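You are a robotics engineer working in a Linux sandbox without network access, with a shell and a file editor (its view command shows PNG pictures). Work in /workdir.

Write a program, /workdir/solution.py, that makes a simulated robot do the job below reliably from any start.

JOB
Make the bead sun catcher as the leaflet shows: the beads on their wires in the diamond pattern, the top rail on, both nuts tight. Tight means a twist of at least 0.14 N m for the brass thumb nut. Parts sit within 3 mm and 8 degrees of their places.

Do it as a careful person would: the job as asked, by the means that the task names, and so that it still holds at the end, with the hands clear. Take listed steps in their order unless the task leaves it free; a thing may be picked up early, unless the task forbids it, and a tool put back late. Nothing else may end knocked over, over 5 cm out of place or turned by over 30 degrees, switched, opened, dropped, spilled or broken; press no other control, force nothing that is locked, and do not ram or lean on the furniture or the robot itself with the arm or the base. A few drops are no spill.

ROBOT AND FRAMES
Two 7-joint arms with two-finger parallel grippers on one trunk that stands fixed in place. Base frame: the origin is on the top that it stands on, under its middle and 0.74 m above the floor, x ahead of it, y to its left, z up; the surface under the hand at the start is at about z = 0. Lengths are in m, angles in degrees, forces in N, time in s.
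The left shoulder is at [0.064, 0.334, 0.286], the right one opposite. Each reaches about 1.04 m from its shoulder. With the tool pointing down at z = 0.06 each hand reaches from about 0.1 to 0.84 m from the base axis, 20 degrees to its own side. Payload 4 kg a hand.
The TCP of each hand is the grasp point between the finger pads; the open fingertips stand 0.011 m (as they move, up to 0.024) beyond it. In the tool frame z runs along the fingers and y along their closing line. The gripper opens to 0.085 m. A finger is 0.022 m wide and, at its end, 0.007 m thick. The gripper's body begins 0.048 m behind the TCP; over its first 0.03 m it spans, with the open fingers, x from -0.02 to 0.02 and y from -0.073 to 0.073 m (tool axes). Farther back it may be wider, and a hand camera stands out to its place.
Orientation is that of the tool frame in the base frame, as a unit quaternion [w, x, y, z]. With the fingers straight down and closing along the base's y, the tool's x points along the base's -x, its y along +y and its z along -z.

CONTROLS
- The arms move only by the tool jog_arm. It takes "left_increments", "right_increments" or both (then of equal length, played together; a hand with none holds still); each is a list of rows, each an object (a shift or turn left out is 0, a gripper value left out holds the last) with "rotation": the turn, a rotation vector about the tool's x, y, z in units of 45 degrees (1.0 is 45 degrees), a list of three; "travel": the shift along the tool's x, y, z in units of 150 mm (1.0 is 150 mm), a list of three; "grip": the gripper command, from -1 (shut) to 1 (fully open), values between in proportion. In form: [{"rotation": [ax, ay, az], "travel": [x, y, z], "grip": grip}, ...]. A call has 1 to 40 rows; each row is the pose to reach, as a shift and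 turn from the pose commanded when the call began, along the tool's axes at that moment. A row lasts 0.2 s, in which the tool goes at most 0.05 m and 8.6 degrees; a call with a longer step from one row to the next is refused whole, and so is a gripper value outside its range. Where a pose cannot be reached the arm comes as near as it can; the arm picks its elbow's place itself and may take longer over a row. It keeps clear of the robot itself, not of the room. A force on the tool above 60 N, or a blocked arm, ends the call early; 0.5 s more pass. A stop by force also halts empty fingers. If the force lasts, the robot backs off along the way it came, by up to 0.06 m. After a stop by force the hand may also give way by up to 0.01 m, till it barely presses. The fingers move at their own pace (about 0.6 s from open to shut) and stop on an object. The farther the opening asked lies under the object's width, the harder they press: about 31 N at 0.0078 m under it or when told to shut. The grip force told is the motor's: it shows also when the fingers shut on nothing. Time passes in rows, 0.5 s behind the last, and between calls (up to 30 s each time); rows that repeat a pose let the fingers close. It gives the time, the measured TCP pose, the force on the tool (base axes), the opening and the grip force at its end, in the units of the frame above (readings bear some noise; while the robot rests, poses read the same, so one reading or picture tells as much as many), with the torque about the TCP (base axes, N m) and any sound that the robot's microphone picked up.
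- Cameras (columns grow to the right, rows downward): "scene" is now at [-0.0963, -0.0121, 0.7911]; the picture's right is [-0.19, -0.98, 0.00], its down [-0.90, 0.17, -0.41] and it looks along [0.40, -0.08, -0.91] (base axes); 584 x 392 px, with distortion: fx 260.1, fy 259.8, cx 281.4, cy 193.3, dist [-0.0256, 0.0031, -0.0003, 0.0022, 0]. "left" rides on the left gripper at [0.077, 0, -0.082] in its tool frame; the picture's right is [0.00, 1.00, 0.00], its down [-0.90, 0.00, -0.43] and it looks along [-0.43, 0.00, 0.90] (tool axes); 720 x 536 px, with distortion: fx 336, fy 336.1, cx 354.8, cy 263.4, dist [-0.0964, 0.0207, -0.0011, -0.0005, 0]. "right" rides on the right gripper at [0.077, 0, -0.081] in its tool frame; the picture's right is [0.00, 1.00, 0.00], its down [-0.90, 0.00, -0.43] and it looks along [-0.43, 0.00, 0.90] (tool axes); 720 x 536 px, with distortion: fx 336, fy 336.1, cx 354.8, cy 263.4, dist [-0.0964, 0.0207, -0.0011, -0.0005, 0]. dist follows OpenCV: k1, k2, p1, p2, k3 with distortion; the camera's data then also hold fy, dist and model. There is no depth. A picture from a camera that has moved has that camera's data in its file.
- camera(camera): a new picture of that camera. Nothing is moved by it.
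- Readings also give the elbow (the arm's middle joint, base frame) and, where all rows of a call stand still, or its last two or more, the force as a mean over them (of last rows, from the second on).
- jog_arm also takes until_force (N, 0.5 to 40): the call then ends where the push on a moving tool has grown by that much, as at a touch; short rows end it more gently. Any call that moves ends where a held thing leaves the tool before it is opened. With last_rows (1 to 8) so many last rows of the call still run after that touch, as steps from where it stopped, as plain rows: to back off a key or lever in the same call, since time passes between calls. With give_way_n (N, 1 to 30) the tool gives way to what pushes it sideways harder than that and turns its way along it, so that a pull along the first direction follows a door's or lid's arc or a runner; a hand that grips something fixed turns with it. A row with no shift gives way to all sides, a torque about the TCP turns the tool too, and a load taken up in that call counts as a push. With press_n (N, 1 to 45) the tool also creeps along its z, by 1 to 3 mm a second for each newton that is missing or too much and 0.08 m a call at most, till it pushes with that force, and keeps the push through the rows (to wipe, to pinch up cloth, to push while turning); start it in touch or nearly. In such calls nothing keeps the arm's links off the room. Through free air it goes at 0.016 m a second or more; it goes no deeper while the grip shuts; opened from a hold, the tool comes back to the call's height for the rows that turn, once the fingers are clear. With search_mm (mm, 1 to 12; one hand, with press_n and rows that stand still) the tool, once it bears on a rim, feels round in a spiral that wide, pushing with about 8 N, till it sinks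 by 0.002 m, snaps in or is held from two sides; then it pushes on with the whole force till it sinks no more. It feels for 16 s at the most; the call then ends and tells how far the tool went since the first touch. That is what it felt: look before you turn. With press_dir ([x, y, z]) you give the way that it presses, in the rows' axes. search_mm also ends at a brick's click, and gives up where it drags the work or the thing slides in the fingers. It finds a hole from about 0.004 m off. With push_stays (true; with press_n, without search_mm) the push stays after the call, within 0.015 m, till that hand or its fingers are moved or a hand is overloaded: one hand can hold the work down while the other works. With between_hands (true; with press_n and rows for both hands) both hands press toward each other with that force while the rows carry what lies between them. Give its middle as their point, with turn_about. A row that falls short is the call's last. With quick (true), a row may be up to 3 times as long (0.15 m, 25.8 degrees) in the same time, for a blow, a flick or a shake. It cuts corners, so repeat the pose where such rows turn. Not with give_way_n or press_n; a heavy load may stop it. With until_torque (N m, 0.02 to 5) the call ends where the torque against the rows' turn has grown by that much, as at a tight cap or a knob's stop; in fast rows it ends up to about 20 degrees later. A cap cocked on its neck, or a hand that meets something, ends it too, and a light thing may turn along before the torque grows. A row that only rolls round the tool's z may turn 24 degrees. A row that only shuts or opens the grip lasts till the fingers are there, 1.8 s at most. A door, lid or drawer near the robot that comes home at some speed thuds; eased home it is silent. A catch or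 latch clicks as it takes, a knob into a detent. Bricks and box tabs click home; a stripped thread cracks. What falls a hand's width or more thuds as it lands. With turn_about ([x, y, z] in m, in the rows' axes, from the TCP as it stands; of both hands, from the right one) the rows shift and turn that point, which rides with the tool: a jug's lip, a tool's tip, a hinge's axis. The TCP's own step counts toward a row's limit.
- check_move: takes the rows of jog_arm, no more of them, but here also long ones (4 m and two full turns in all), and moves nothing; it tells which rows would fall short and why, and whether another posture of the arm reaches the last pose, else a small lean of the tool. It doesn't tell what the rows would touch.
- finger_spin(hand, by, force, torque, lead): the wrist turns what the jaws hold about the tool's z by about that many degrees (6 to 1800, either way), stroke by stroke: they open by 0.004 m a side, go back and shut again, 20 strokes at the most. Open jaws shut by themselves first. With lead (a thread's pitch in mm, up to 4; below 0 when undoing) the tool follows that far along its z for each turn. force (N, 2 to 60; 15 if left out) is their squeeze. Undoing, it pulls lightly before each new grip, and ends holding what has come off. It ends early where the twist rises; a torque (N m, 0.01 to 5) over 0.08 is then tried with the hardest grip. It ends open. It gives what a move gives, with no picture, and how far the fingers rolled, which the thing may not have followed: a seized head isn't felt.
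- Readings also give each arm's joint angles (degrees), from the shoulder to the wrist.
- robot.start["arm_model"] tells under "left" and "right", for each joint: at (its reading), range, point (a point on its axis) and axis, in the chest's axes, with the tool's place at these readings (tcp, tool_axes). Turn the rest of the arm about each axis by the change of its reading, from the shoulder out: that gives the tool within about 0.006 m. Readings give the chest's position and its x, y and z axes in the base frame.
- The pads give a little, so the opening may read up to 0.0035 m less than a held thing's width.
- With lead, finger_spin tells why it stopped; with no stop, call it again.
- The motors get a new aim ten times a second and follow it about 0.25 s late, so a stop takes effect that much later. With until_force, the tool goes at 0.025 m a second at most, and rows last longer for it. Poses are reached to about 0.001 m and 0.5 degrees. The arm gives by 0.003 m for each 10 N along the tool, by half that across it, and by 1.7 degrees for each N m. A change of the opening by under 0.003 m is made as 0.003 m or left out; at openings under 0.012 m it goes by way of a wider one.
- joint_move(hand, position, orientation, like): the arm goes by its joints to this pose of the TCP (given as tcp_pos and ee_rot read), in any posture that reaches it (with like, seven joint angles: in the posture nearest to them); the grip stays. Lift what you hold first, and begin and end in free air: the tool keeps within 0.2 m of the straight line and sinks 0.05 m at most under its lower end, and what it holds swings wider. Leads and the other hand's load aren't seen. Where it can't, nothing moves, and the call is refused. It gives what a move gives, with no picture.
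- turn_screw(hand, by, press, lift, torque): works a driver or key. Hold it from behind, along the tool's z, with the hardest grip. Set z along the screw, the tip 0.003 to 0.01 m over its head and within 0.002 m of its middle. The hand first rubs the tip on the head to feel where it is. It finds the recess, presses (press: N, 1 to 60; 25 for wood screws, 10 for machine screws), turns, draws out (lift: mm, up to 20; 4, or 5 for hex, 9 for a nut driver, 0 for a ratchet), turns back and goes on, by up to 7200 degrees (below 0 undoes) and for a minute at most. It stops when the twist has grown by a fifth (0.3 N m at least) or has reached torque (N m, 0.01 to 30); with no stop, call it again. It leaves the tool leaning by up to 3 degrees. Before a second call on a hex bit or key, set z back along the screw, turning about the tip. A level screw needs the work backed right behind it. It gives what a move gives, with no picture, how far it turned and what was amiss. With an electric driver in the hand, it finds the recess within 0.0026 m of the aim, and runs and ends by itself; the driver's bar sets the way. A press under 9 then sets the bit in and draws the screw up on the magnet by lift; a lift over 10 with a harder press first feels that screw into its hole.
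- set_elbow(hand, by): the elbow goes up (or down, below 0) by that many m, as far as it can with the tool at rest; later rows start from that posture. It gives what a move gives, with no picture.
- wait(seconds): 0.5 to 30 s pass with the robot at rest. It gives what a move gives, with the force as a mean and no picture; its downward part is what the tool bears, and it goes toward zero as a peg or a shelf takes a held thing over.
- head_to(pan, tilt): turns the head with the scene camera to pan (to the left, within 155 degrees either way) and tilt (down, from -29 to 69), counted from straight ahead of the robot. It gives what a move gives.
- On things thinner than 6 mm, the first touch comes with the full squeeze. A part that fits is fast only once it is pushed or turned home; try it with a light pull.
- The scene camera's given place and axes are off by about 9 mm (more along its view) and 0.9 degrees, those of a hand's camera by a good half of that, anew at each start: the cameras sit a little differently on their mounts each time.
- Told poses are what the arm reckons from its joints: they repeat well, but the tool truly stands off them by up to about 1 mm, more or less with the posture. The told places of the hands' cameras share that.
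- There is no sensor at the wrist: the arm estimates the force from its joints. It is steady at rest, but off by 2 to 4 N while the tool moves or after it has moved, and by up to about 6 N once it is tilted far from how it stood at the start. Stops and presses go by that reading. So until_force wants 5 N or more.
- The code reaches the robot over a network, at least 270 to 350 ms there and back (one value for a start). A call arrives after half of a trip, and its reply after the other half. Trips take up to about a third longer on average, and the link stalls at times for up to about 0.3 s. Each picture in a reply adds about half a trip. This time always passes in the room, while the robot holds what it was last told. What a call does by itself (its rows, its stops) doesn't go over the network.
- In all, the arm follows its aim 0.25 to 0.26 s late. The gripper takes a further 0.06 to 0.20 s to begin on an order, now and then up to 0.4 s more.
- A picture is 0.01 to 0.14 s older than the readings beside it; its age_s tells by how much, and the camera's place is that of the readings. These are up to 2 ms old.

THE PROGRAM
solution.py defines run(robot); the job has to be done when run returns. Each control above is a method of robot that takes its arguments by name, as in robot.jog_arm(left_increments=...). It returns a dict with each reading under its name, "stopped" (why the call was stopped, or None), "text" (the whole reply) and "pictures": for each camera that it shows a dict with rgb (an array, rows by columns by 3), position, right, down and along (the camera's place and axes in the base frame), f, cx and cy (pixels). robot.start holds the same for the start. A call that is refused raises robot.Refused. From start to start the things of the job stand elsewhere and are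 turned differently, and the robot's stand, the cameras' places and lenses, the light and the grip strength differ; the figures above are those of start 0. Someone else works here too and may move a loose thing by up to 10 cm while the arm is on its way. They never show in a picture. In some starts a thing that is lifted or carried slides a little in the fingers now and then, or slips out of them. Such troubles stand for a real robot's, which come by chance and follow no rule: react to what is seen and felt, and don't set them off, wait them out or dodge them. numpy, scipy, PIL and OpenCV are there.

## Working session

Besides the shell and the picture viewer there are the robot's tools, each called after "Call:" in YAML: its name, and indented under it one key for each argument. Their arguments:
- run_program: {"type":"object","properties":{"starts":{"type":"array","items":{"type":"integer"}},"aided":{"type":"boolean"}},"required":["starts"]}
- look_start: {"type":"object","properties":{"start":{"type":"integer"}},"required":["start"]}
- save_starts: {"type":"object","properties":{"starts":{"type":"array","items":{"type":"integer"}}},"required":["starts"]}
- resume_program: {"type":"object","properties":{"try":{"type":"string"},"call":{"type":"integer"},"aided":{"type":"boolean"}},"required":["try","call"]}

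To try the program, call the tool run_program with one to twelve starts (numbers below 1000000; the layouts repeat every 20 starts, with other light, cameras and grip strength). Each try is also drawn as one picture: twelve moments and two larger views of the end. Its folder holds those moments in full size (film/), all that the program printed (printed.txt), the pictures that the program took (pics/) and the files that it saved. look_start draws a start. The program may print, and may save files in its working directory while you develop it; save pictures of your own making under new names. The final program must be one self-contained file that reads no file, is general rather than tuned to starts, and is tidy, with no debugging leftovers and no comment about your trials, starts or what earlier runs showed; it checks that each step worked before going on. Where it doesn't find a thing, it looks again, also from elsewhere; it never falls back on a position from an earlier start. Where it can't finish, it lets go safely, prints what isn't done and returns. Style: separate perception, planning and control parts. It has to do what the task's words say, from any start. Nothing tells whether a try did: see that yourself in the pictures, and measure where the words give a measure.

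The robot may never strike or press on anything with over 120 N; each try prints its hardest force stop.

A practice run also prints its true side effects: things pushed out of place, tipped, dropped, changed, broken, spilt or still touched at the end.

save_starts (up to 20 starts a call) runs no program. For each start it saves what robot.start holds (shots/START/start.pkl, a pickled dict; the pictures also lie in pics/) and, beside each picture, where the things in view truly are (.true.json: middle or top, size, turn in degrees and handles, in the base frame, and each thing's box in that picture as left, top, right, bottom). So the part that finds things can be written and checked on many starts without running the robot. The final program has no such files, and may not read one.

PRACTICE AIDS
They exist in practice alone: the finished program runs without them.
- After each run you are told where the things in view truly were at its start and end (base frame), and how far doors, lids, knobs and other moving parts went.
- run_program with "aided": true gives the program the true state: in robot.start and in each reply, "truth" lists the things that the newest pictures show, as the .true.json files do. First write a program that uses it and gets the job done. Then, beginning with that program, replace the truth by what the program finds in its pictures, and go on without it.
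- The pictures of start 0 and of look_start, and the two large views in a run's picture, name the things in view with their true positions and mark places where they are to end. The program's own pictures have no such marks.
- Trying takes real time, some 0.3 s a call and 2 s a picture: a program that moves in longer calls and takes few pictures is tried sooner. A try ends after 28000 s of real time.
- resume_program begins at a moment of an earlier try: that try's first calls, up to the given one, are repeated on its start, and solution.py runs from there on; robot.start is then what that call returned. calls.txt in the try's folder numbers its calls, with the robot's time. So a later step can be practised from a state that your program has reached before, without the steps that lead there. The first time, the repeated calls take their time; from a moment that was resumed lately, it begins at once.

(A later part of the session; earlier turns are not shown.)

```bash
cd /workdir; cat dev/plan.py
```

```text
from world import *  # dev

# ======================================================================================
# Planning
# ======================================================================================

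DOWNWARD = np.diag([1.0, -1.0, -1.0])
HOVER, STRIDE = 0.065, 0.044
TALLEST = MAT_TOP + BASE_HEIGHT + POST_LENGTH + 0.01
WIDTHS = {BEAD: 0.024, SPACER: 0.022, NUT: 0.022, RAIL: 0.028}
# how far a part has to be down its pin before it is let go
THREADED_DEPTH = {BEAD: 0.018, SPACER: 0.03, RAIL: 0.02, NUT: 0.006}
PIN_HOVER, LET_GO, SHUT = 0.015, 0.008, 0.0
TILTS = (0, 10, -10, 20, -20, 30, -30, 37, -37, 45, 53, 60, 66)
# where on the pad a part may be pinched: across it, in from its tip, and what that costs
PAD_SPOTS = ((0, 0.007, 0), (0, 0.0045, 0.3), (0.003, 0.0045, 0.5), (-0.003, 0.0045, 0.5),
             (0.0065, 0.0035, 1.2), (-0.0065, 0.0035, 1.2))
# the room left beside the fingers, how much wider than the part they open, and what that costs
FITS = ((0.005, 0.014, 0), (0.0025, 0.009, 0.8), (0.001, 0.005, 2.0))


def attitude(yaw, tilt=0.0, roll=0.0):
    """Tool axes: the camera's side points to yaw and is raised by tilt; roll lifts one finger."""
    return turn(UP, yaw) @ DOWNWARD @ turn([roll, tilt, 0])


def attitude_angles(R):
    lean = np.cross(-UP, R[:, 2])
    lean *= angle_between(-UP, R[:, 2]) / max(np.linalg.norm(lean), 1e-9)
    upright = turn(-lean) @ R
    roll, tilt, _ = lean @ upright
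    return np.array([heading(upright[:, 0]), tilt, roll])


def hover_over(tool, distance=HOVER):
    return tool.shifted(distance * unit(UP - tool.axis))


def alike(one, other):
    return np.linalg.norm(one.p - other.p) < 0.015 and np.trace(one.R.T @ other.R) > 1 + 2 * np.cos(np.radians(16))


def glide(start, end, spin=None, stride=STRIDE, count=0):
    """Poses from the start to the end, a row apart; spin is the change of yaw, by default the short way."""
    angles = attitude_angles(start.R)
    change = attitude_angles(end.R) - angles
    change[0] = wrap(change[0]) if spin is None else spin
    count = max(count, 1 + int(max(np.linalg.norm(end.p - start.p) / stride, np.linalg.norm(change) / 7.6)))
    return [Pose(start.p + share * (end.p - start.p), attitude(*(angles + share * change)))
            for share in np.arange(1, count + 1) / count]


def routes(arm, start, goal, terrain, points):
    """Paths that take the points over all that stands on the table: up, across and down. The likeliest come first."""
    spin = arm.spin(start, goal)
    middle = np.r_[0.33, np.clip((start.p[1] + goal.p[1]) / 2, -0.2, 0.2), 0]
    for spin, stops in itertools.product((spin, spin - 360 * np.sign(spin)), ((start.p, goal.p), (middle, middle))):
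        def across(height, stride):
            corners = [Pose([*p[:2], height], R) for p, R in zip((start.p, *stops, goal.p), (start.R, start.R, goal.R, goal.R))]
            legs = [glide(a, b, turning, stride) for a, b, turning in zip(corners, corners[1:], (0, spin, 0))]
            return corners[:1] + [pose for leg in legs for pose in leg]

        swept = np.vstack([pose(points) for pose in across(0, 0.012)])
        height = max(0.012 - terrain.headroom(swept, 0.012), TALLEST - swept[:, 2].min(), start.p[2], goal.p[2])
        if height < 0.36 and abs(spin) < 340:
            path = across(height, STRIDE)
            yield glide(start, path[0]) + path[1:] + glide(path[-1], goal)


class Arm:
    """Kinematics of one arm: a ball shoulder, an elbow and a ball wrist."""

    def __init__(self, model, chest):
        self.at, self.limits = np.array(model["at"]), np.array(model["range"])
        self.points, self.axes = np.array(model["point"]) + chest, np.array(model["axis"])
        self.tool_at = Pose(np.array(model["tcp"]) + chest, np.array(model["tool_axes"]).T)
        self.shoulder, self.foot = self.points[1], self.points[0]
        self.side = np.sign(self.shoulder[1])
        self.lengths = np.linalg.norm(np.diff([*self.points[1::2], self.tool_at.p], axis=0), axis=1)
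        R, signs = np.eye(3), []
        for axis, angle in zip(self.axes, self.at):
            signs.append(np.round((R.T @ axis)[1:].sum()))
            R = turn(axis, angle) @ R
        self.signs, self.tool_in_wrist = np.array(signs), R.T @ self.tool_at.R
        self.swivels = self.side * np.radians([12, 25, 40, 55, -12])
        self.staging = Pose([0.42, 0.22 * self.side, 0.3], attitude(-90 * self.side))
        self.parking = Pose([0.34, 0.46 * self.side, 0.26], attitude(-45 * self.side))

    def spin(self, start, goal):
        """The change of yaw between two poses that doesn't turn the camera's side past the shoulder."""
        bearings = [heading(self.shoulder - pose.p + self.lengths[2] * pose.axis) for pose in (start, goal)]
        yaws = [(attitude_angles(pose.R)[0] - bearing) % 360 for pose, bearing in zip((start, goal), bearings)]
        return yaws[1] - yaws[0] + wrap(bearings[1] - bearings[0])

    def tool(self, joints):
        pose = Pose()
        for point, axis, change in zip(self.points, self.axes, joints - self.at):
            R = turn(axis, change)
            pose = pose @ Pose(point - R @ point, R)
        return pose @ self.tool_at

    def eased(self, joints):
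        """The tool's axes once the wrist's joints have come away from their ends."""
        wrist = np.clip(joints[4:], self.limits[4:, 0] + 25, self.limits[4:, 1] - 25)
        return self.tool(np.r_[joints[:4], wrist]).R

    def joints(self, tools):
        """Joint angles for each pose and each elbow swivel; None if the wrist can't get to all of them."""
        upper, lower, hand = self.lengths
        p, R = np.array([tool.p for tool in tools])[:, None], np.array([tool.R for tool in tools])[:, None]
        to_wrist = p - hand * R[..., 2] - self.shoulder
        span, way = np.linalg.norm(to_wrist, axis=2, keepdims=True), unit(to_wrist)
        out = (upper ** 2 - lower ** 2 + span ** 2) / (2 * span)
        if np.abs(out).max() >= upper:
            return None
        above = unit(UP - way[..., 2:] * way)
        bend = np.cos(self.swivels)[:, None] * above + np.sin(self.swivels)[:, None] * cross(above, way)
        elbow = out * way + np.sqrt(upper ** 2 - out ** 2) * bend
        first, second = unit(elbow), unit(to_wrist - elbow)
        hinge = unit(cross(first, second))
        upper_R, lower_R = (np.stack([cross(hinge, z), hinge, z], -1) for z in (first, second))
        wrist_R = lower_R.swapaxes(2, 3) @ R @ self.tool_in_wrist.T
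        return np.degrees(np.stack([*zyz(upper_R), np.arccos((first * second).sum(2)), *zyz(wrist_R)], -1)) * self.signs

    def posture(self, tools):
        """(strain, joint angles at the first pose) of the easiest way to take all the poses; None if there is none."""
        rows = self.joints(tools)
        if rows is None:
            return None
        room = np.minimum(rows - self.limits[:, 0], self.limits[:, 1] - rows).min(0)
        room[np.ptp(rows, axis=0) > 100] = 0
        strain = (np.clip(1 - room / [25, 20, 25, 10, 25, 15, 40], 0, 1) ** 2).sum(1) + 0.1 * np.arange(len(room))
        strain += 0.5 * np.clip(1 - np.abs(rows[..., [1, 5]]).min(0) / 15, 0, 1).sum(1)
        strain[(room < [6, 6, 6, 2, 6, 5, 12]).any(1)] = np.inf
        best = strain.argmin()
        return (strain[best], rows[0, best]) if np.isfinite(strain[best]) else None


def zyz(R):
    return np.arctan2(R[..., 1, 2], R[..., 0, 2]), np.arccos(R[..., 2, 2].clip(-1, 1)), np.arctan2(R[..., 2, 1], -R[..., 2, 0])


@functools.cache
def hand_points(opening, travel=0.0):
    """Points on the hand in the tool frame."""
    fingers = [body.surface(0.003 if body.radius < 0.035 else 0.005) for body in finger_bodies(opening, travel)]
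    rest = [body.surface(0.005 if body.radius < 0.1 else 0.012) for body in HAND_BODIES]
    return np.vstack(fingers + rest).astype(np.float32)


class Terrain:
    """The height of everything on the table, for telling whether the hand is clear of it."""

    CELL, CORNER, SIZE = 0.001, np.array([-0.1, -0.75]), (900, 1500)

    def __init__(self, world, arms, but=None):
        self.heights = np.zeros(self.SIZE, np.float32)
        for part in [world.mat] + world.things(but):
            for body in part.shape.bodies:
                self.add(body, part.pose)
        for arm in arms:
            self.add(ARM_FOOT, Pose(arm.foot * [1, 1, 0]))
        for body in TRUNK_BODIES:
            self.add(body, Pose())
        for shift in itertools.product((0, self.CELL), repeat=2):
            cells = self.cells(world.clutter + shift)
            self.heights[cells] = np.maximum(self.heights[cells], 0.04)
        self.grown, self.spots = {}, {}

    def cells(self, points):
        return tuple(((points[:, k] - self.CORNER[k]) / self.CELL + 0.5).clip(0, self.SIZE[k] - 1).astype(int) for k in (0, 1))

    def add(self, body, pose):
        rows, columns = (slice(index.min(), index.max() + 1) for index in self.cells(pose(body.points)))
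        xy = np.stack(np.mgrid[rows, columns], -1) * self.CELL + self.CORNER
        normals = body.planes[:, :3] @ pose.R.T
        rise = np.where(np.abs(normals[:, 2]) < 1e-6, 1e-6, normals[:, 2])
        limits = (normals @ pose.p - body.planes[:, 3] - xy @ normals[:, :2].T) / rise
        top, bottom = limits[..., rise > 0].min(-1), limits[..., rise < 0].max(-1)
        self.heights[rows, columns] = np.maximum(self.heights[rows, columns], np.where(top >= bottom, top, 0))

    def headroom(self, points, margin):
        """The least height of the points over what lies within the margin beside them."""
        if margin not in self.grown:
            self.grown[margin] = cv2.dilate(self.heights, disc(round(margin / self.CELL)))
        return (points[:, 2] - self.grown[margin][self.cells(points)]).min()

    def clear(self, tools, points, margin):
        return all(self.headroom(tool(points), margin) > 0.0015 for tool in tools)

    def free_spots(self, arm):
        """Up to four places on the mat, within the arm's easy reach, with the most room around them."""
        if arm not in self.spots:
            flat = np.abs(self.heights - MAT_TOP) < 0.001
            room = cv2.distanceTransform(flat.astype(np.uint8), cv2.DIST_L2, 5)[::5, ::5] * self.CELL
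            xy = np.stack(np.indices(room.shape), -1) * 5 * self.CELL + self.CORNER
            room *= (np.linalg.norm(xy - arm.shoulder[:2], axis=2) > 0.26) & (arm.side * xy[..., 1] > -0.15)
            self.spots[arm] = []
            while len(self.spots[arm]) < 4 and room.max() > 0.028:
                spot = xy[np.unravel_index(room.argmax(), room.shape)]
                self.spots[arm].append(np.r_[spot, MAT_TOP])
                room[np.linalg.norm(xy - spot, axis=2) < 0.06] = 0
        return self.spots[arm]


class Move:
    """One part's trip: the hand, where it grips, and where it lets go (on a slot's pin, or on the mat)."""

    def __init__(self, hand, part, grasp, width, opening):
        self.hand, self.part, self.grasp, self.width, self.opening = hand, part, grasp, width, opening
        self.held = grasp.inverse() @ part.pose
        self.slot = self.release = None
        self.cost = 0.0

    def carried(self):
        """The part, where the hand is believed to hold it now."""
        return self.part.at(self.hand.pose @ self.held)


def grasps(part):
    """(cost, tool pose, width) of the ways to pinch a part."""
    width, pose = WIDTHS[part.shape], part.pose
    if part.shape is RAIL:
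        upper = np.sign(pose.axis[2])
        places = [side * x for x in (0.0145, 0.0435, 0.06, 0.075, 0.09) for side in (1, -1)]
        for way, x, tilt, shallow in itertools.product((1, -1), [0] + places, (0, 12, -12, 24, -24), (0, 0.0015, 0.003)):
            R = pose.R * [way, -way * upper, -upper] @ turn([0, tilt, 0])
            depth = 0.0035 - shallow - PAD_HALF_WIDTH * np.sin(np.radians(abs(tilt)))
            cost = abs(x) * 25 + abs(tilt) / 12 + 300 * shallow
            yield cost, Pose(pose([x, 0, 0]) - R[:, 2] * (fingertip(width) - depth), R), width
        return
    upright = abs(pose.axis[2]) > 0.97
    if part.shape is SPACER:
        places = [(0.02 * np.sign(pose.axis[2]), 0)] if upright else [(0.018, 0), (-0.018, 0), (0, 0.3)]
    elif part.shape is NUT:
        places = [(0.001, 0), (-0.001, 0.4)] if upright and pose.axis[2] < 0 else [(0.003, 0)]
    else:
        places = [(0.0, 0)]
    sides = [(yaw, width) for yaw in (range(0, 360, 10) if upright else heading(pose.axis) + np.array([0, 180]))]
    if part.shape is BEAD and not upright:
        sides += [(heading(pose.axis) + yaw, BEAD_HEIGHT + 0.003) for yaw in (90, 270)]
    for (z, extra), (yaw, width), tilt in itertools.product(places, sides, TILTS):
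        R = attitude(yaw, tilt)
        for x, depth, cost in PAD_SPOTS:
            if not (x and abs(tilt) < 20 and upright):
                yield extra + cost + (tilt / 60) ** 2, Pose(pose([0, 0, z]) - R @ [x, 0, fingertip(width) - depth], R), width


def top_in_hand(shape, held):
    """The direction, in the tool frame, that has to point up when the held part goes on."""
    if shape is NUT:
        return held.axis
    pinch = np.array([0, 0, fingertip(WIDTHS[shape])])
    if shape is SPACER and abs((pinch - held.p) @ held.axis) > 0.012:
        return held.axis * np.sign((pinch - held.p) @ held.axis)
    return -held.axis * np.sign(held.axis[2] + 1e-9)


def tilt_for(direction):
    """The tool's tilt at which a direction of the tool frame points up."""
    return np.degrees(np.arctan2(direction[0], -direction[2]))


def entry_pose(slot, base, held, R, gap):
    """The tool pose with the held part's lower end the gap above the tip of the slot's pin."""
    middle = base([slot.local.p[0], 0, slot.pin_length + slot.shape.points[:, 2].max() + gap])
    return Pose(middle - R @ held.p, R)


def squared_up(shape, R, held, base):
    """Tool axes near R with which the held part stands square to the base."""
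    top = R @ top_in_hand(shape, held)
    if angle_between(top, UP) > {BEAD: 4, NUT: 4, SPACER: 0.8, RAIL: 0}[shape]:
        R = turn(unit(np.cross(top, UP) + 1e-12), angle_between(top, UP)) @ R
    if shape is RAIL:
        R = turn(UP, wrap(2 * (heading(base.R[:, 0]) - heading(R @ held.R[:, 0]))) / 2) @ R
    return R


def least_ending_cost(shape, held):
    """What letting go of a part that is held so costs at the least."""
    top = top_in_hand(shape, held)
    return 1.5 * (tilt_for(top) / 45) ** 2 if fit_for_pin(shape, held) else 5 if abs(top[1]) < 0.3 and top[2] < 0 else 10


def fit_for_pin(shape, held):
    """Whether a part that is held so can go straight on its pin. A nut has to lie on the hand's axis."""
    top = top_in_hand(shape, held)
    if shape is NUT:
        return angle_between(top, -UP) < 7 and abs(held.p[0]) < 0.0025
    return abs(top[1]) < 0.3 and abs(tilt_for(top)) < 62


class Planner:
    """Chooses the hand, the grip and the way of letting go for the next part."""

    def __init__(self, world, hands):
        self.world, self.hands = world, hands
        self.failed = []

    def terrain(self, but=None):
        return Terrain(self.world, [hand.arm for hand in self.hands], but)

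    def reach(self, hand, tool, hover):
        """(cost, joint angles) for coming down to a pose; None if the hand can't."""
        if any(hand is other and alike(pose, tool) for other, pose in self.failed):
            return None
        posture = hand.arm.posture([tool, hover, hover.shifted(0.07 * UP)])
        crossing = max(0, -hand.arm.side * tool.p[1] - 0.1)
        crowding = max(0, 0.3 - np.linalg.norm(tool.p[:2] - hand.arm.shoulder[:2] * [1, -1]))
        return posture and (posture[0] + 8 * crossing + 25 * crowding, posture[1])

    def best_move(self, parts, slot):
        """The cheapest move that brings one of the parts to the slot, or nearer to being fit for it."""
        parts = [part for part in parts if beyond_mat(self.world.mat, part.pose.p) < 0.08] or parts
        best = None
        for part in sorted(parts, key=lambda part: (-round(abs(part.pose.axis[2])), -round(part.pose.axis[2]) * (part.shape is NUT))):
            best = self.move_for(part, slot, self.hands, best.cost if best else np.inf) or best
        return best

    def revised(self, move, slot):
        """The move fitted to a new measurement of its part; None if another grasp is now far better."""
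        near = self.move_for(move.part, slot, [move.hand], near=move.grasp)
        if near and near.cost > 2 and move.part.close_looks < 3 and self.move_for(move.part, slot, self.hands, near.cost - 2):
            return None
        return near

    def move_for(self, part, slot, hands, limit=np.inf, near=None):
        """The cheapest move of the part under the limit, if wanted with a grasp near a given one."""
        terrain, endings, best = self.terrain(but=part), {}, None
        options = [(cost + least_ending_cost(part.shape, grasp.inverse() @ part.pose), cost, grasp, width)
                   for cost, grasp, width in grasps(part) if not near or alike(near, grasp)]
        for least, cost, grasp, width in sorted(options, key=lambda option: option[0]):
            if least + 0.15 >= limit * 0.85:
                break
            postures = [(hand, self.reach(hand, grasp, hover_over(grasp))) for hand in hands]
            postures = [(hand, *posture) for hand, posture in postures if posture and least + posture[0] < limit]
            room = postures and self.room_for(terrain, grasp, width)
            for hand, strain, joints in postures if room else ():
                move = Move(hand, part, grasp, width, room[0])
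                move.cost = cost + room[1] + strain + hand.effort(joints)
                if move.cost + least - cost >= limit:
                    continue
                key = hand.name, tuple(np.round(np.r_[move.held.p, top_in_hand(part.shape, move.held) / 20], 3))
                if key not in endings:
                    endings[key] = self.endings(move, slot, terrain)
                for end_cost, end_joints, release, goal in endings[key]:
                    total = move.cost + end_cost + abs(end_joints[6] - joints[6]) / 250
                    if total < limit:
                        limit, best = total, (move, release, goal)
        if not best:
            return None
        move, move.release, move.slot = best
        move.cost = limit
        return move

    @staticmethod
    def room_for(terrain, grasp, width):
        """(opening, cost) of the roomiest way to bring the fingers to a grasp; None if there is none."""
        path = [hover_over(grasp, distance) for distance in (0, 0.01, 0.025, 0.045, HOVER)]
        found = None
        for margin, wider, cost in reversed(FITS):
            if not terrain.clear(path, hand_points(width + wider, wider), margin):
                break
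            found = width + wider, cost
        return found

    def choose_ending(self, move, slot):
        """Plan anew how to let go of the part that the hand holds; False if there is no way."""
        options = self.endings(move, slot, self.terrain())
        if options:
            _, _, move.release, move.slot = min(options, key=lambda option: option[0] + move.hand.effort(option[1]))
        return bool(options)

    def endings(self, move, slot, terrain):
        """(cost, joint angles, tool pose, slot or None) of the ways to let go of the part that the move holds."""
        options = self.on_pin(move, slot, terrain) if slot and fit_for_pin(slot.shape, move.held) else []
        return options or self.on_mat(move, terrain)

    def on_pin(self, move, slot, terrain):
        tilt, base, options = tilt_for(top_in_hand(slot.shape, move.held)), self.world.base.pose, []
        for yaw in (0, 180) if slot.shape is RAIL else range(0, 360, 15):
            R = attitude(heading(base.R[:, 0]) + yaw, tilt)
            lowest = self.lowest_release(move, slot, R, terrain)
            posture = lowest and self.reach(move.hand, lowest[0], entry_pose(slot, base, move.held, R, PIN_HOVER))
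            if posture:
                options.append((lowest[1] + posture[0] + 1.5 * (tilt / 45) ** 2, posture[1], lowest[0], slot))
        return options

    def lowest_release(self, move, slot, R, terrain):
        """(tool pose, cost) of the lowest place on the pin to which a hand with the axes R can bring its part."""
        half, seat = slot.shape.points[:, 2].max(), slot.local.p[2]
        highest = slot.pin_length + half - THREADED_DEPTH[slot.shape]
        lowest = highest if slot.shape is NUT else min(seat + 0.001, highest)
        top = Pose(self.world.base.pose([slot.local.p[0], 0, highest]) - R @ move.held.p, R)
        room = terrain.headroom(top(hand_points(move.width + LET_GO, LET_GO)), 0.003) - 0.0015
        sink = min(room, highest - lowest)
        return (top.shifted(-sink * UP), 20 * (highest - sink - lowest)) if room >= 0 else None

    def on_mat(self, move, terrain):
        """Ways to put the part on a free spot of the mat: upright if that can be done, else lying."""
        shape, held = move.part.shape, move.held
        top = top_in_hand(shape, held)
        slack = (0,) if shape in (SPACER, RAIL) else (0, 12, -12)
        ways = [(tilt_for(top) + off, 5 + abs(off) / 10) for off in slack]
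        if shape is not RAIL:
            ways += [(wrap(tilt_for(top) + quarter + off), 10 + abs(off) / 10) for off in slack for quarter in (90, -90)]
        if abs(top[1]) >= 0.3:
            ways = [(0, 10)]
        points, options = hand_points(move.width + 0.012, 0.012), []
        for tilt, cost in ways:
            R = attitude(0, tilt)
            under = -((held(shape.points) @ R.T)[:, 2]).min()
            drop = max(0.0005, 0.002 - under - (points @ R.T)[:, 2].min())
            if drop > 0.005:
                continue
            for spot, yaw in itertools.product(terrain.free_spots(move.hand.arm), range(0, 360, 30)):
                R = attitude(yaw, tilt)
                release = Pose(np.r_[(spot - R @ held.p)[:2], spot[2] + under + drop], R)
                roomy = terrain.headroom(release(held(shape.skin)), 0.012) > 0 and terrain.clear([release], points, 0.005)
                posture = roomy and self.reach(move.hand, release, release.shifted(HOVER * UP))
                if posture:
                    options.append((cost + 300 * drop + posture[0], posture[1], release, None))
            if options:
                break
        return options

    def best_drag(self, parts):
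        """A move in which shut fingers press on one of the parts and drag it to where there is more room."""
        for part in parts:
            terrain, skin = self.terrain(but=part), part.pose(part.shape.skin)
            off_middle = np.linalg.norm((skin - part.pose.p)[:, :2], axis=1)
            top = np.r_[part.pose.p[:2], skin[off_middle < 0.009, 2].max()]
            for margin, distance, yaw in itertools.product((0.02, 0.012, 0.007), (0.025, 0.04, 0.06), range(0, 360, 20)):
                shift = distance * level(yaw)
                passable = all(terrain.headroom(skin + share * shift, 0) > -0.003 for share in (0.25, 0.5, 0.75, 1))
                if passable and terrain.headroom(skin[off_middle < 0.04] + shift, margin) > -0.003:
                    move = self.press_on(part, top, shift, terrain)
                    if move:
                        return move
        return None

    def press_on(self, part, top, shift, terrain):
        for tilt in (0, 15, -15, 30):
            options = []
            for hand, yaw in itertools.product(self.hands, range(0, 360, 30)):
                R = attitude(yaw, tilt)
                press = Pose(top - R @ [-PAD_HALF_WIDTH * np.sign(tilt), 0, fingertip(SHUT)], R)
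                path = [hover_over(press), hover_over(press, 0.03), press, press.shifted(shift / 2), press.shifted(shift)]
                posture = self.reach(hand, press, path[0])
                if posture and terrain.clear(path, hand_points(SHUT), 0.003):
                    move = Move(hand, part, press, 0, SHUT)
                    move.release, move.cost = path[-1], posture[0] + hand.effort(posture[1])
                    options.append(move)
            if options:
                return min(options, key=lambda move: move.cost)
        return None

    def over_nut(self, slot):
        """(hand, tool pose) of the easiest way to come over a nut on its post; None if there is none."""
        options = []
        for hand, yaw in itertools.product(self.hands, range(0, 360, 30)):
            tool = Pose(self.world.seated(slot).pose.p + 0.045 * UP, attitude(yaw))
            posture = self.reach(hand, tool, tool.shifted(-0.025 * UP))
            if posture:
                options.append((posture[0] + hand.effort(posture[1]), hand, tool))
        return min(options, key=lambda option: option[0])[1:] if options else None

    def viewpoint(self, hand, point, R):
        """A tool pose with the axes R from which the hand's camera sees the point, clear of everything."""
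        tool = Pose(point - 0.11 * R[:, 2], R)
        return tool.shifted(max(0, 0.012 - self.terrain().headroom(tool(hand_points(round(hand.opening, 3))), 0.012)) * UP)
```

```bash
cd /workdir; cat dev/job.py
```

```text
from ctrl import *  # dev
import harness  # dev

# ======================================================================================
# The job
# ======================================================================================

# where the hands look from: x, y (to the hand's own side), z, yaw (inward), tilt
SURVEYS = (((0.36, 0.35, 0.22, 90, 0), (0.40, 0.20, 0.24, 0, 0), (0.30, 0.15, 0.21, 0, -15),
            (0.33, 0.20, 0.22, 90, 15), (0.32, 0.15, 0.22, 180, 0)),
           ((0.40, 0.40, 0.19, 45, 0), (0.40, 0.27, 0.19, -20, 0), (0.41, 0.14, 0.20, -10, -10),
            (0.27, 0.14, 0.19, 10, 0), (0.33, 0.24, 0.19, 100, 20), (0.40, 0.22, 0.20, 150, -15)))
# tries (m; toward the camera's side, and across) when a part doesn't find its pin
NUDGES = ((0, 0), (0, 0), (-0.0015, 0), (0.0015, 0), (0, 0.0015), (0, -0.0015), (-0.003, 0), (0.003, 0))
SEATED_TWIST, TIGHT_TWIST, FIRM_TWIST = 0.07, 0.15, 0.22
THREAD_PITCH_MM = 1.25
NUT_OPENING = WIDTHS[NUT] + 0.011


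class Job:
    def __init__(self, robot):
        self.link = Link(robot)
        self.hands = [Hand(self.link, name) for name in ("left", "right")]
        self.steps = assembly_steps()
        self.surveys = 0
        self.world = self.planner = None
        self.tight = []

    # ---- looking around

    def together(self, x, y, z, yaw, tilt):
        """Take the open hands to poses that mirror each other."""
        goals = {hand: Pose([x, hand.arm.side * y, z], attitude(-hand.arm.side * yaw, tilt)) for hand in self.hands}
        count = max(len(glide(hand.pose, goal)) for hand, goal in goals.items())
        self.link.play({hand: glide(hand.pose, goal, count=count) + [goal] for hand, goal in goals.items()}, MAX_OPENING)

    def tour(self):
        """Views of the whole table; each tour looks from other places than the one before."""
        views = []
        for station in SURVEYS[self.surveys % len(SURVEYS)]:
            self.together(*station)
            views += [hand.look() for hand in self.hands]
        self.surveys += 1
        return views

    def first_look(self):
        """Calibrate the cameras and find the kit; False if its base doesn't show."""
        self.together(0.42, 0.22, 0.3, 180, 0)
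        views = []
        for _ in SURVEYS:
            for hand in self.hands:
                hand.go(Pose(hand.arm.staging.p, hand.pose.R))
                hand.swing_to(hand.arm.staging)
            views += self.tour()
            world = calibrate(views) and World(views)
            if world and world.base.score > 0.36:
                self.world, self.planner = world, Planner(world, self.hands)
                note("world", world.base.pose.p, world.base.score, [sum(p.shape is k for p in world.loose) for k in (BEAD, SPACER, NUT, RAIL)])  # dev
                for p in world.loose: note("   ", p.name, p.pose.p, p.pose.axis[2], p.score)  # dev
                return True
        return False

    def look_again(self, waiting):
        for hand in sorted(self.hands, key=lambda hand: hand.parked):
            hand.change_posture(hand.arm.staging, self.planner.terrain(), hand.hull())
        self.world.survey(self.tour(), waiting)
        self.planner.failed.clear()
        note("survey", [sum(p.shape is k for p in self.world.loose) for k in (BEAD, SPACER, NUT, RAIL)])  # dev
        for p in self.world.loose: note("   ", p.name, p.pose.p, p.pose.axis[2], p.score)  # dev

    def look_over(self, hand, point, yaws=(90, 45, 135, 0)):
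        """Look down on a place from high enough to see what lies around it."""
        for yaw in yaws:
            goal = Pose([np.clip(point[0], 0.25, 0.42), point[1], 0.19], attitude(-hand.arm.side * yaw))
            if hand.arm.posture([goal]) and hand.travel(goal, self.planner.terrain(), opening=0.05):
                break
        return hand.look()

    def look_closely(self, hand, point):
        """Look at the place that the hand has just risen from."""
        if abs(hand.pose.axis[2]) < 0.9:
            hand.travel(self.planner.viewpoint(hand, point, hand.pose.R), self.planner.terrain())
        return hand.look()

    def find_base_again(self, move):
        """Look from higher up for a base that isn't where it was."""
        hand = move.hand
        hand.rise(max(0, 0.24 - hand.pose.p[2]))
        for offset in (0, 0.07, -0.07):
            hand.go(Pose([0.34, self.world.base.pose.p[1] + offset, 0.27], attitude(attitude_angles(hand.pose.R)[0])))
            if self.world.refind_base([hand.look()], [move.carried()]):
                return

    def make_way(self, hand=None):
        """Park all hands but this one."""
        for other in self.hands:
            if other is not hand and not other.parked:
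                other.parked = other.travel(other.arm.parking, self.planner.terrain())

    # ---- taking a part up

    def approach(self, move):
        """Go over the move's part and measure it from there; False if it isn't there or can't be reached."""
        hand = move.hand
        self.make_way(hand)
        if not hand.travel(hover_over(move.grasp), self.planner.terrain(), opening=move.opening, visit=move.grasp):
            self.planner.failed.append((hand, move.grasp))
            return False
        view = hand.look()
        there = self.world.sharpen(move.part, view)
        self.world.review(view, but=move.part)
        return there

    def pick(self, move):
        """Take up the move's part from where the hand hovers; False if the fingers don't get it."""
        hand, hover = move.hand, hover_over(move.grasp)
        hand.go(hover_over(move.grasp, 0.04), move.opening)
        if hand.go(move.grasp, until_force=8) and hand.settle_at(move.grasp, 0.0013):
            hand.grip(SHUT)
            if -0.0065 < hand.opening - move.width < 0.004:
                move.held = hand.pose.inverse() @ move.part.pose
                move.held.p[1] = 0
                self.world.loose.remove(move.part)
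                hand.go(hover, stride=0.02)
                return True
            hand.grip(move.opening)
        note("PICK FAILED", hand.miss(move.grasp))  # dev
        hand.go(hover, stride=0.02)
        self.planner.failed.append((hand, move.grasp))
        self.find_part_again(move.part, hand.look())
        return False

    def find_part_again(self, part, view):
        self.world.sharpen(part, view)
        self.world.review(view, but=part)

    def drag_clear(self, move):
        """Drag a part that can't be gripped where it lies."""
        hand, part, before = move.hand, move.part, move.part.pose.p
        note("DRAG", part.name, before, hand.name, attitude_angles(move.grasp.R), move.release.p - move.grasp.p)  # dev
        if self.approach(move):
            hand.go(move.grasp.shifted(part.pose.p - before + 0.012 * UP), until_force=8)
            hand.drag(move.release.p - move.grasp.p)
            part.pose = part.pose.shifted((hand.pose.p - move.grasp.p) * [1, 1, 0])
            hand.rise(HOVER)
            self.find_part_again(part, self.look_over(hand, part.pose.p))

    # ---- letting go of it

    def carry(self, move, hover):
        if move.hand.travel(hover, self.planner.terrain(), move.held(move.part.shape.skin), visit=move.release):
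            return True
        if move.hand.gripping:
            self.planner.failed.append((move.hand, move.release))
        return False

    def aim(self, move):
        """Measure the held part and the base in one view and correct the move; False if it has to be planned anew."""
        hand, world, planned = move.hand, self.world, move.release
        view = hand.look()
        seen = measure_held(move.carried(), view)
        note("held", seen and ((hand.pose.inverse()(seen.pose.p) - move.held.p) * 1000, angle_between(seen.pose.axis, move.carried().pose.axis), seen.score))  # dev
        if not seen and move.part.shape is not BEAD:
            self.planner.failed.append((hand, planned))
            return False
        if seen:
            move.held = hand.pose.inverse() @ seen.pose
        if not world.follow_base([view], [move.carried()]):
            self.find_base_again(move)
            return False
        R = squared_up(move.part.shape, planned.R, move.held, world.base.pose)
        lowest = self.planner.lowest_release(move, move.slot, R, self.planner.terrain())
        if not (lowest and fit_for_pin(move.part.shape, move.held) and alike(planned, lowest[0])):
            return False
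        move.release = lowest[0]
        return True

    def lower_on_pin(self, move, nudge):
        """Lower the held part over its pin, feeling for a touch; False if it didn't go on."""
        hand = move.hand
        shift = turn(UP, attitude_angles(move.release.R)[0]) @ [*nudge, 0]
        entry = entry_pose(move.slot, self.world.base.pose, move.held, move.release.R, 0.004).shifted(shift)
        release = move.release.shifted(shift)
        hand.go(entry)
        hand.settle_at(entry, 0.0009)
        inside = entry.shifted(-min(0.01, entry.p[2] - release.p[2]) * UP)
        hand.follow(glide(hand.pose, inside, stride=0.0018) + glide(inside, release, stride=0.02), until_force=6)
        sunk = entry.p[2] - hand.pose.p[2] - 0.004
        note("lowered", sunk, hand.pose.p[2] - release.p[2])  # dev
        return sunk > THREADED_DEPTH[move.part.shape] - 0.0045

    def put_on_pin(self, move):
        """Thread the held part on its pin and let go of it; False if it didn't come to that."""
        hand, slot = move.hand, move.slot
        aside = 0.03 * move.release.R[:, 1] * (slot.shape is RAIL)
        hover = entry_pose(slot, self.world.base.pose, move.held, move.release.R, PIN_HOVER).shifted(aside)
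        if not self.carry(move, hover):
            return False
        for nudge in NUDGES:
            if not (hand.gripping and self.aim(move)):
                return False
            if self.lower_on_pin(move, nudge) or not hand.gripping:
                break
            hand.rise(hover.p[2] - hand.pose.p[2])
            hand.go(hover)
        else:
            self.planner.failed.append((hand, move.release))
            return False
        if slot.shape is NUT:
            self.screw_down(hand, slot)
        else:
            hand.grip(move.width + LET_GO)
        hand.rise(max(hover.p[2] - hand.pose.p[2], 0.02))
        if slot in self.tight:
            self.world.filled.append(slot)
        else:
            self.check_seat(hand, slot)
        return True

    def check_seat(self, hand, slot):
        """See whether the slot's part sits in its place, if need be from several sides."""
        world = self.world
        for yaws in (None, (90, 45, 135), (0, 180, 45)):
            part = world.seated(slot)
            view = self.look_over(hand, part.pose.p, yaws) if yaws else self.look_closely(hand, part.pose.p)
            base_seen = world.follow_base([view], [part]) or yaws and world.refind_base([view])
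            if base_seen and world.shows_seated(slot, [view]):
                world.filled.append(slot)
                return
        note("NOT SEATED", slot.label)  # dev
        world.review(view)

    def put_down(self, move):
        """Set the held part on the mat; False if it didn't come to that."""
        hand, part, held = move.hand, move.part, move.held
        if not self.carry(move, move.release.shifted(HOVER * UP)):
            return False
        seen = measure_held(move.carried(), hand.look())
        if seen:
            move.held = hand.pose.inverse() @ seen.pose
            note("held", (move.held.p - held.p) * 1000, angle_between(held.axis, move.held.axis), seen.score)  # dev
            if angle_between(held.axis, move.held.axis) > 8 or np.linalg.norm(held.p - move.held.p) > 0.004:
                return False
        hand.go(move.release.shifted(0.012 * UP))
        hand.go(move.release, stride=0.002, until_force=6)
        part.pose, part.close_looks = move.carried().pose, 0
        hand.grip(move.width + 0.012)
        hand.rise(HOVER)
        self.world.loose.append(part)
        self.find_part_again(part, self.look_closely(hand, part.pose.p))
        return True

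    def put_back(self, move):
        """Return the held part to where it was, or else lower it onto whatever is below."""
        hand = move.hand
        back = hand.travel(hover_over(move.grasp), self.planner.terrain(), move.held(move.part.shape.skin))
        hand.go(move.grasp if back else hand.pose.shifted(-hand.pose.p[2] * UP), until_force=6)
        hand.grip(move.opening)
        hand.rise(HOVER)
        self.planner.failed.append((hand, move.grasp))

    # ---- the nuts

    def screw_down(self, hand, slot):
        """Spin the nut down its post and tighten it. One that binds on the way is undone by a turn."""
        for _ in range(10):
            stiff = hand.spin(1080, torque=SEATED_TWIST, lead=THREAD_PITCH_MM)
            height = self.regrip_nut(hand, slot)
            note("spun", stiff, height)  # dev
            if height is None:
                return
            if stiff and height < 0.003:
                return self.tighten(hand, slot)
            if stiff:
                hand.spin(-360, lead=-THREAD_PITCH_MM)
        hand.grip(NUT_OPENING)

    def tighten(self, hand, slot):
        """Twist the seated nut till it is tight, and then a little more if the jaws can."""
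        for _ in range(3):
            if hand.spin(90, torque=TIGHT_TWIST, force=60):
                self.tight.append(slot)
                hand.spin(60, torque=FIRM_TWIST, force=60)
            if self.regrip_nut(hand, slot) is None or slot in self.tight:
                return

    def regrip_nut(self, hand, slot):
        """Centre the open fingers on the nut. Gives how far it still is above its seat, or None if it doesn't show."""
        if hand.opening < WIDTHS[NUT] + 0.005:
            hand.grip(NUT_OPENING)
        nut = self.world.nut_on_post(slot, hand.look())
        if not nut:
            return None
        height = nut.pose.p[2] - self.world.seated(slot).pose.p[2]
        tips = nut.pose.p[2] - np.clip(height, 0, 0.003) - 0.004
        hand.go(Pose([*nut.pose.p[:2], tips + fingertip(WIDTHS[NUT])], attitude(attitude_angles(hand.pose.R)[0])))
        return height

    def return_to_nut(self, slot):
        """Go back to a nut that is on its post but isn't tight."""
        way = self.planner.over_nut(slot)
        note("RETURN", slot.label, bool(way))  # dev
        if not way:
            return
        hand, hover = way
        self.make_way(hand)
        if hand.travel(hover, self.planner.terrain(), opening=NUT_OPENING) and self.regrip_nut(hand, slot) is not None:
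            self.screw_down(hand, slot)
            hand.rise(0.03)
        self.planner.failed.append((hand, hover))

    # ---- the leaflet's steps

    def carry_out(self, move, slot):
        """Take the move's part to its slot, or to the mat if it has to be gripped anew."""
        hand, part = move.hand, move.part
        note("MOVE", slot.label, hand.name, part.pose.p, attitude_angles(move.grasp.R), attitude_angles(move.release.R), bool(move.slot), move.cost)  # dev
        if not (self.approach(move) and slot.takes(part)):
            return
        move = self.planner.revised(move, slot)
        if not move: note("REVISE failed")  # dev
        if not (move and self.pick(move)):
            return
        for attempt in range(8):
            if not hand.gripping or attempt and not self.planner.choose_ending(move, slot if attempt < 5 else None):
                break
            if attempt: note("REPLAN", attitude_angles(move.release.R), bool(move.slot))  # dev
            if self.put_on_pin(move) if move.slot else self.put_down(move):
                return
        note("PUT BACK" if hand.gripping else "LOST", hand.pose.p)  # dev
        if hand.gripping:
            self.put_back(move)
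        if np.linalg.norm((hand.pose.p - self.world.seated(slot).pose.p)[:2]) < 0.05:
            self.check_seat(hand, slot)
        else:
            self.world.review(self.look_over(hand, hand.pose.p))

    def fill_one(self, slots):
        """Work on the first slot for which a part can be gripped; False if there is none."""
        for slot in slots:
            move = self.planner.best_move(self.world.spare(slot), slot)
            if move:
                self.carry_out(move, slot)
                return True
        return False

    def inspect_one(self, slots):
        """Have a close look at a part that may have been taken for the wrong thing; False if there is none."""
        move = self.planner.best_move([part for slot in slots for part in self.world.lookalikes(slot)], None)
        if move:
            note("INSPECT", move.part.name, move.part.pose.p)  # dev
            self.approach(move)
        return bool(move)

    def drag_one(self, slots):
        move = self.planner.best_drag({part for slot in slots for part in self.world.spare(slot)})
        if move:
            self.drag_clear(move)
        return bool(move)

    def do_step(self, slots):
        """Fill the slots of one step; False if that can't be done."""
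        last_survey, drags = self.surveys + 4, 0
        for _ in range(16 + 4 * len(slots)):
            harness.dump(self)  # dev
            waiting = [slot for slot in slots if slot not in self.world.filled]
            if not waiting:
                break
            if self.fill_one(waiting) or self.inspect_one(waiting):
                continue
            if drags < 2 and self.drag_one(waiting):
                drags += 1
            elif self.surveys < last_survey:
                self.look_again(waiting)
                drags = 0
            else:
                break
        return all(slot in self.world.filled for slot in slots)

    def work(self):
        """Do the leaflet's steps in their order, as far as they go."""
        for step in self.steps:
            if not self.do_step(step):
                break
        for slot in 2 * self.steps[-1]:
            if slot in self.world.filled and slot not in self.tight:
                self.return_to_nut(slot)
        self.make_way()

    def undone(self):
        filled = self.world.filled if self.world else []
        missing = [f"{slot.label} is not on" for step in self.steps for slot in step if slot not in filled]
        return missing + [f"{slot.label} is not tight" for slot in filled if slot.shape is NUT and slot not in self.tight]


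def run(robot):
    job = Job(robot)
    if job.first_look():
        job.work()
    else:
        print("The kit's base was not found.")
    undone = job.undone()
    print("Not done: " + "; ".join(undone) + "." if undone else "The sun catcher is made and both nuts are tight.")
```

```bash
cd /workdir; cat dev/ctrl.py dev/world.py
```

```text
from plan import *  # dev
import devlog  # dev

# ======================================================================================
# Control
# ======================================================================================


class Link:
    """The robot and its latest readings."""

    def __init__(self, robot):
        self.robot, self.readings = robot, robot.start

    def call(self, control, **arguments):
        """The control's reply; None if the call is refused."""
        try:
            reply = getattr(self.robot, control)(**arguments)
        except self.robot.Refused:
            note("Refused", control, __import__("sys").exc_info()[1])  # dev
            return None
        if "left_tcp_pos" in reply:
            self.readings = reply
        devlog.call(control, arguments, reply)  # dev
        return reply

    def play(self, paths, opening=None, **guards):
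        """Take each hand through its poses (paths of equal length); False if a stop ended that early."""
        done, length = 0, len(next(iter(paths.values())))
        while done < length:
            if done and any(hand.miss(path[done - 1]) > 0.002 for hand, path in paths.items()):
                return False
            count = min(hand.rows_in_one_call(path[done:]) for hand, path in paths.items())
            rows = {f"{hand.name}_increments": hand.rows(path[done:done + count], opening) for hand, path in paths.items()}
            reply = self.call("jog_arm", **rows, **guards)
            if not reply or reply["stopped"]:
                return False
            done += count
        return True


class Hand:
    """One arm with its gripper and its camera."""

    def __init__(self, link, name):
        self.link, self.name = link, name
        self.arm = Arm(link.readings["arm_model"][name], np.array(link.readings["chest position"]))
        self.camera = Camera(link.readings["pictures"][name])
        self.parked = False

    def reading(self, what):
        return np.array(self.link.readings[f"{self.name}_{what}"])

    @property
    def pose(self):
        return Pose(self.reading("tcp_pos"), Rotation.from_quat(np.roll(self.reading("ee_rot"), -1)).as_matrix())

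    @property
    def opening(self):
        return float(self.reading("opening"))

    def effort(self, joints):
        """What it costs to take this hand to the joint angles."""
        return 0.4 * self.parked + np.abs(joints - self.reading("joint angles")).max() / 300

    def look(self):
        picture = self.link.call("camera", camera=self.name)["pictures"][self.name]
        return View(self.camera, picture["rgb"], self.pose, self.opening)

    def rows(self, poses, opening=None):
        back = self.pose.inverse()
        grip = {} if opening is None else {"grip": float(np.clip(2 * opening / MAX_OPENING - 1, -1, 1))}
        return [{"travel": (step.p / 0.15).tolist(), **grip,
                 "rotation": (Rotation.from_matrix(step.R).as_rotvec(degrees=True) / 45).tolist()}
                for step in (back @ pose for pose in poses)]

    def rows_in_one_call(self, poses):
        far = [np.degrees(np.linalg.norm(pose_change(self.pose, pose)[3:])) > 168 for pose in poses[:40]]
        return far.index(True) if any(far) else len(far)

    def can_follow(self, poses):
        """Whether the arm can take the poses, one after the other."""
        marks = poses[::-(len(poses) // 40 + 1)][::-1]
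        reply = self.link.call("check_move", **{f"{self.name}_increments": self.rows(marks)})
        return bool(reply) and f"{self.name} hand would fall short" not in reply

    def follow(self, poses, opening=None, **guards):
        return self.link.play({self: poses}, opening, **guards)

    def go(self, goal, opening=None, stride=STRIDE, **guards):
        """Go straight to the pose; False if a stop ended that early."""
        return self.follow(glide(self.pose, goal, stride=stride) + [goal], opening, **guards)

    def miss(self, goal):
        """How far the tool is from the pose; a turn counts by what it does 0.1 m away."""
        change = pose_change(self.pose, goal)
        return max(np.linalg.norm(change[:3]), 0.1 * np.linalg.norm(change[3:]))

    def settle_at(self, goal, within):
        for _ in range(2):
            if self.miss(goal) > within:
                self.go(goal)
        return self.miss(goal) < 0.0025

    def rise(self, height, opening=None):
        self.go(self.pose.shifted(height * UP), opening, stride=0.025)

    def grip(self, opening):
        self.link.call("jog_arm", **{f"{self.name}_increments": self.rows([self.pose], opening)})

    @property
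    def gripping(self):
        return self.opening > 0.004 and self.reading("gripper_force") > 4

    def spin(self, degrees, **options):
        """Turn what is between the fingers clockwise; True if the twist rose to the torque asked for."""
        reply = self.link.call("finger_spin", hand=self.name, by=degrees, **options)
        return bool(reply) and "rose" in (reply["stopped"] or "")

    def drag(self, shift):
        """Come down on what is just under the fingertips and take it along."""
        self.go(self.pose.shifted(-0.018 * UP), stride=0.002, until_force=5)
        self.go(self.pose.shifted(shift), stride=0.004, press_n=8, press_dir=(-self.pose.R[2]).tolist())

    def swing_to(self, goal):
        """Go to the pose by the joints, into an easy posture; False if that can't be done."""
        posture = self.arm.posture([goal])
        orientation = np.roll(Rotation.from_matrix(goal.R).as_quat(), 1).tolist()
        return bool(posture and self.link.call("joint_move", hand=self.name, position=goal.p.tolist(),
                                               orientation=orientation, like=posture[1].tolist()))

    def hull(self, opening=None, load=None):
        """Points on the hand and on what it holds, in the tool frame."""
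        points = hand_points(round(max(self.opening, opening or 0), 3))[::3]
        return points if load is None else np.vstack([points, load])

    def travel(self, goal, terrain, load=None, opening=None, visit=None):
        """Go to the pose through free air, if from there the arm can also visit another pose and get away upward."""
        points = self.hull(opening, load)
        away = goal.shifted(np.clip(0.22 - goal.p[2], 0, 0.07) * UP)
        onward = (glide(goal, visit) if visit else []) + [goal, away]
        for attempt in range(2):
            for path in routes(self.arm, self.pose, goal, terrain, points):
                if self.can_follow(path + onward):
                    self.parked = False
                    return self.follow(path + [goal], opening) and self.miss(goal) < 0.005
            if attempt or not self.change_posture(goal, terrain, points):
                return False

    def change_posture(self, goal, terrain, points):
        """Go up into free air and there take a posture that suits the pose."""
        high = self.arm.staging
        self.parked = False
        for _ in range(3):
            for R in (self.pose.R, attitude(attitude_angles(self.pose.R)[0]), high.R):
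                for path in routes(self.arm, self.pose, Pose(high.p, R), terrain, points):
                    if self.can_follow(path):
                        return self.follow(path) and (self.swing_to(Pose(high.p, goal.R)) or self.swing_to(high))
            self.back_out(terrain, points)
        return False

    def back_out(self, terrain, points):
        """Get out of a corner of the arm's range: go up as far as it goes, then toward open space, easing the wrist."""
        self.rise(0.04)
        start, eased = self.pose, self.arm.eased(self.reading("joint angles"))
        inward = 0.08 * unit((self.arm.staging.p - start.p + 1e-6) * [1, 1, 0])
        for shift, R in itertools.product((inward + 0.02 * UP, inward, 0.02 * UP, 0 * UP), (eased, start.R)):
            path = glide(start, Pose(start.p + shift, R), stride=0.015)
            if terrain.clear(path, points, 0.004) and self.can_follow(path):
                note("EASE", shift)  # dev
                self.follow(path)
                return
from detect import *  # dev

# ======================================================================================
# Perception: what is known of the table
# ======================================================================================


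class Slot:
    """A place in the sun catcher: which part belongs there, on which pin, and how high its middle sits."""

    def __init__(self, shape, colour, x, height, pin_length, label):
        self.shape, self.colour, self.label = shape, colour, label
        self.local, self.pin_length = Pose([x, 0, height]), pin_length

    def takes(self, part):
        return part.shape is self.shape and part.colour == self.colour


def assembly_steps():
    """The leaflet's steps, each a list of slots that may be filled in any order."""
    rail_top = SPACER_HEIGHT + RAIL_HEIGHT
    rows = [[Slot(BEAD, colour, x, (row + 0.5) * BEAD_HEIGHT, WIRE_LENGTH, f"{colour} bead of row {row + 1}, wire {k + 1}")
             for k, (colour, x) in enumerate(zip(colours, WIRES))] for row, colours in enumerate(ROWS)]
    spacers = [Slot(SPACER, "brown", x, SPACER_HEIGHT / 2, POST_LENGTH, f"spacer {k + 1}") for k, x in enumerate(POSTS)]
    rail = [Slot(RAIL, "wood", 0, rail_top - RAIL_HEIGHT / 2, POST_LENGTH, "top rail")]
    nuts = [Slot(NUT, "gold", x, rail_top + NUT_HEIGHT / 2, POST_LENGTH, f"nut {k + 1}") for k, x in enumerate(POSTS)]
    return rows + [spacers, rail, nuts]


def levelled(base_pose):
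    return Pose(np.r_[base_pose.p[:2], MAT_TOP + BASE_HEIGHT], turn(UP, heading(base_pose.R[:, 0])))


class World:
    """The mat, the leaflet, the base, the loose parts and the slots that are filled."""

    def __init__(self, views):
        self.filled, self.loose = [], []
        self.mat = find_mat(views)
        self.leaflet = find_leaflet(views, self.mat)
        self.base = find_base(views, [self.leaflet])
        self.loose = find_rail(views, self.mat, self.fixed())
        self.loose += discover(views, self.mat, self.things())
        refine_mounts(views, [self.base] + self.loose)
        self.mat = find_mat(views)
        self.survey(views)
        self.clutter = find_clutter(views, self.mat, self.things())

    def seated(self, slot):
        return Part(slot.shape, slot.colour, self.base.pose @ slot.local)

    def fixed(self):
        return [self.leaflet, self.base] + [self.seated(slot) for slot in self.filled]

    def things(self, but=None):
        return self.fixed() + [part for part in self.loose if part is not but]

    def spare(self, slot):
        return [part for part in self.loose if slot.takes(part)]

    def lookalikes(self, slot):
        """The loose parts of the slot's hue that were taken for something else, from afar."""
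        tone = self.seated(slot).tone
        return [part for part in self.loose if part.tone == tone and not slot.takes(part) and not part.close_looks]

    def survey(self, views, waiting=()):
        """Forget the loose parts and find everything anew, also what may sit in the waiting slots."""
        self.loose = []
        if not self.follow_base(views):
            self.refind_base(views)
        self.filled += [slot for slot in waiting if self.shows_seated(slot, views)]
        self.add_new_parts(views)

    def add_new_parts(self, views):
        known = len(self.loose)  # dev
        if all(part.shape is not RAIL for part in self.things()):
            self.loose += find_rail(views, self.mat, self.things())
        self.loose += discover(views, self.mat, self.things())
        for part in self.loose[known:] * (len(views) == 1): note("new", part.name, part.pose.p, part.pose.axis, part.score)  # dev

    def base_near(self, pose, views, held):
        """(merit, base) fitted from a first guess. The merit counts its edges and the colours of the parts on it."""
        def mounted(pose):
            return [Part(slot.shape, slot.colour, pose @ slot.local) for slot in self.filled]

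        others = [self.leaflet] + self.loose + list(held)
        base = fit(self.base.at(levelled(pose)), views, (0.01, 0.01, 0.0005), (0.1, 0.1, 2), others + mounted(pose), reach=9)
        parts = mounted(base.pose)
        colours = [agreement(part, views, others + parts) for part in parts if part.colour != "white"]
        return base.score + 0.3 * sum(weight * (min(colour, 1) - 0.5) for colour, weight in colours) / (
            1 + sum(weight for _, weight in colours)), base

    def follow_base(self, views, held=()):
        """Bring the base's place up to date; False if it doesn't show where it was."""
        pose = self.base.pose
        merit, base = self.base_near(pose, views, held)
        if base.score < 0.5:
            nearby = [self.base_near(pose.shifted(0.006 * level(yaw)), views, held) for yaw in range(0, 360, 60)]
            merit, base = max([(merit + 0.05, base)] + nearby, key=lambda option: option[0])
        rival = max(self.base_near(base.pose @ Pose([x, 0, 0]), views, held)[0] for x in np.r_[-3:0, 1:4] * WIRES[3])
        there = rival < merit + 0.05 and base.score > (0.36 if np.linalg.norm(base.pose.p - pose.p) < 0.0025 else 0.48)
        note("base", (base.pose.p - self.base.pose.p) * 1000, heading(base.pose.R[:, 0]) - heading(self.base.pose.R[:, 0]), base.score, merit, rival, there)  # dev
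        if there:
            self.base = base
        return there

    def refind_base(self, views, held=()):
        """Look for the base all over the views; False if it isn't in them."""
        found = find_base(views, [self.leaflet] + list(held)).pose
        if found.R[:, 0] @ self.base.pose.R[:, 0] < 0:
            found = found @ Pose(R=turn(UP, 180))
        options = [self.base_near(pose @ Pose([x, 0, 0]), views, held)
                   for pose in (self.base.pose, found) for x in np.arange(-6, 7) * 0.01]
        base = max(options, key=lambda option: option[0] - 0.5 * np.linalg.norm(option[1].pose.p - self.base.pose.p))[1]
        note("refind", (base.pose.p - self.base.pose.p) * 1000, base.score)  # dev
        if base.score > 0.42:
            self.base = base
        return base.score > 0.42

    def review(self, view, but=None):
        """Drop the loose parts that are plainly gone from the view, and add those that are new in it."""
        for part in [part for part in self.loose if part is not but]:
            others = self.things(but=part)
            colour, weight = agreement(part, [view], others)
            if (weight > 0.7 and colour < 0.3 and view.scale(part.pose.p) > 800
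                    and fit(part, [view], (0.003, 0.003, 0.001), (1, 1, 1), others).score < 0.25):
                note("gone", part.name, part.pose.p, colour, weight)  # dev
                self.loose.remove(part)
        self.add_new_parts([view])

    def sharpen(self, part, view):
        """Measure a loose part in a close view; if it isn't there, forget it and give False."""
        others = self.things(but=part)
        seen = remeasure_rail(part, view, others) if part.shape is RAIL else remeasure(part, view, self.mat, others)
        note("sharpen", part.name, part.pose.p, seen.name, seen.pose.p, seen.pose.axis, seen.score, agreement(seen, [view], others))  # dev
        if not shows(seen, [view], others):
            self.loose.remove(part)
            return False
        seen = rested(seen, [view], others)
        part.shape, part.colour, part.pose, part.score = seen.shape, seen.colour, seen.pose, seen.score
        part.close_looks += 1
        return True

    def nut_on_post(self, slot, view):
        """The nut on the slot's post, at whatever height, or None."""
        self.follow_base([view], [self.seated(slot)])
        nut = self.seated(slot)
        seen = best_first(fit(nut.at(nut.pose.shifted(rise * UP)), [view], (0.0004, 0.0004, 0.005), (1, 1, 0.1), reach=6)
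                          for rise in (0, 0.003, 0.006, 0.009))[0]
        note("nut", (seen.pose.p - nut.pose.p) * 1000, seen.score, view.tool.inverse()(seen.pose.p) * 1000)  # dev
        return seen if seen.score > 0.3 else None

    def shows_seated(self, slot, views):
        """Whether the slot's part shows down on its seat; a nut may still be on its way there."""
        part = self.seated(slot)
        others = [other for other in self.things() if other is not self.base]
        guesses = [fit(part.at(part.pose.shifted(rise * UP)), views, (0.001, 0.001, 0.005), (1, 1, 0.5), others, reach=5)
                   for rise in (0, 0.007, 0.014)]
        seen = max(guesses, key=lambda guess: guess.score - 4 * abs(guess.pose.p[2] - part.pose.p[2]))
        note("seat", slot.label, (seen.pose.p - part.pose.p) * 1000, seen.score, agreement(seen, views, others))  # dev
        return shows(seen, views, others) and (slot.shape is NUT or abs(seen.pose.p[2] - part.pose.p[2]) < 0.007)
```

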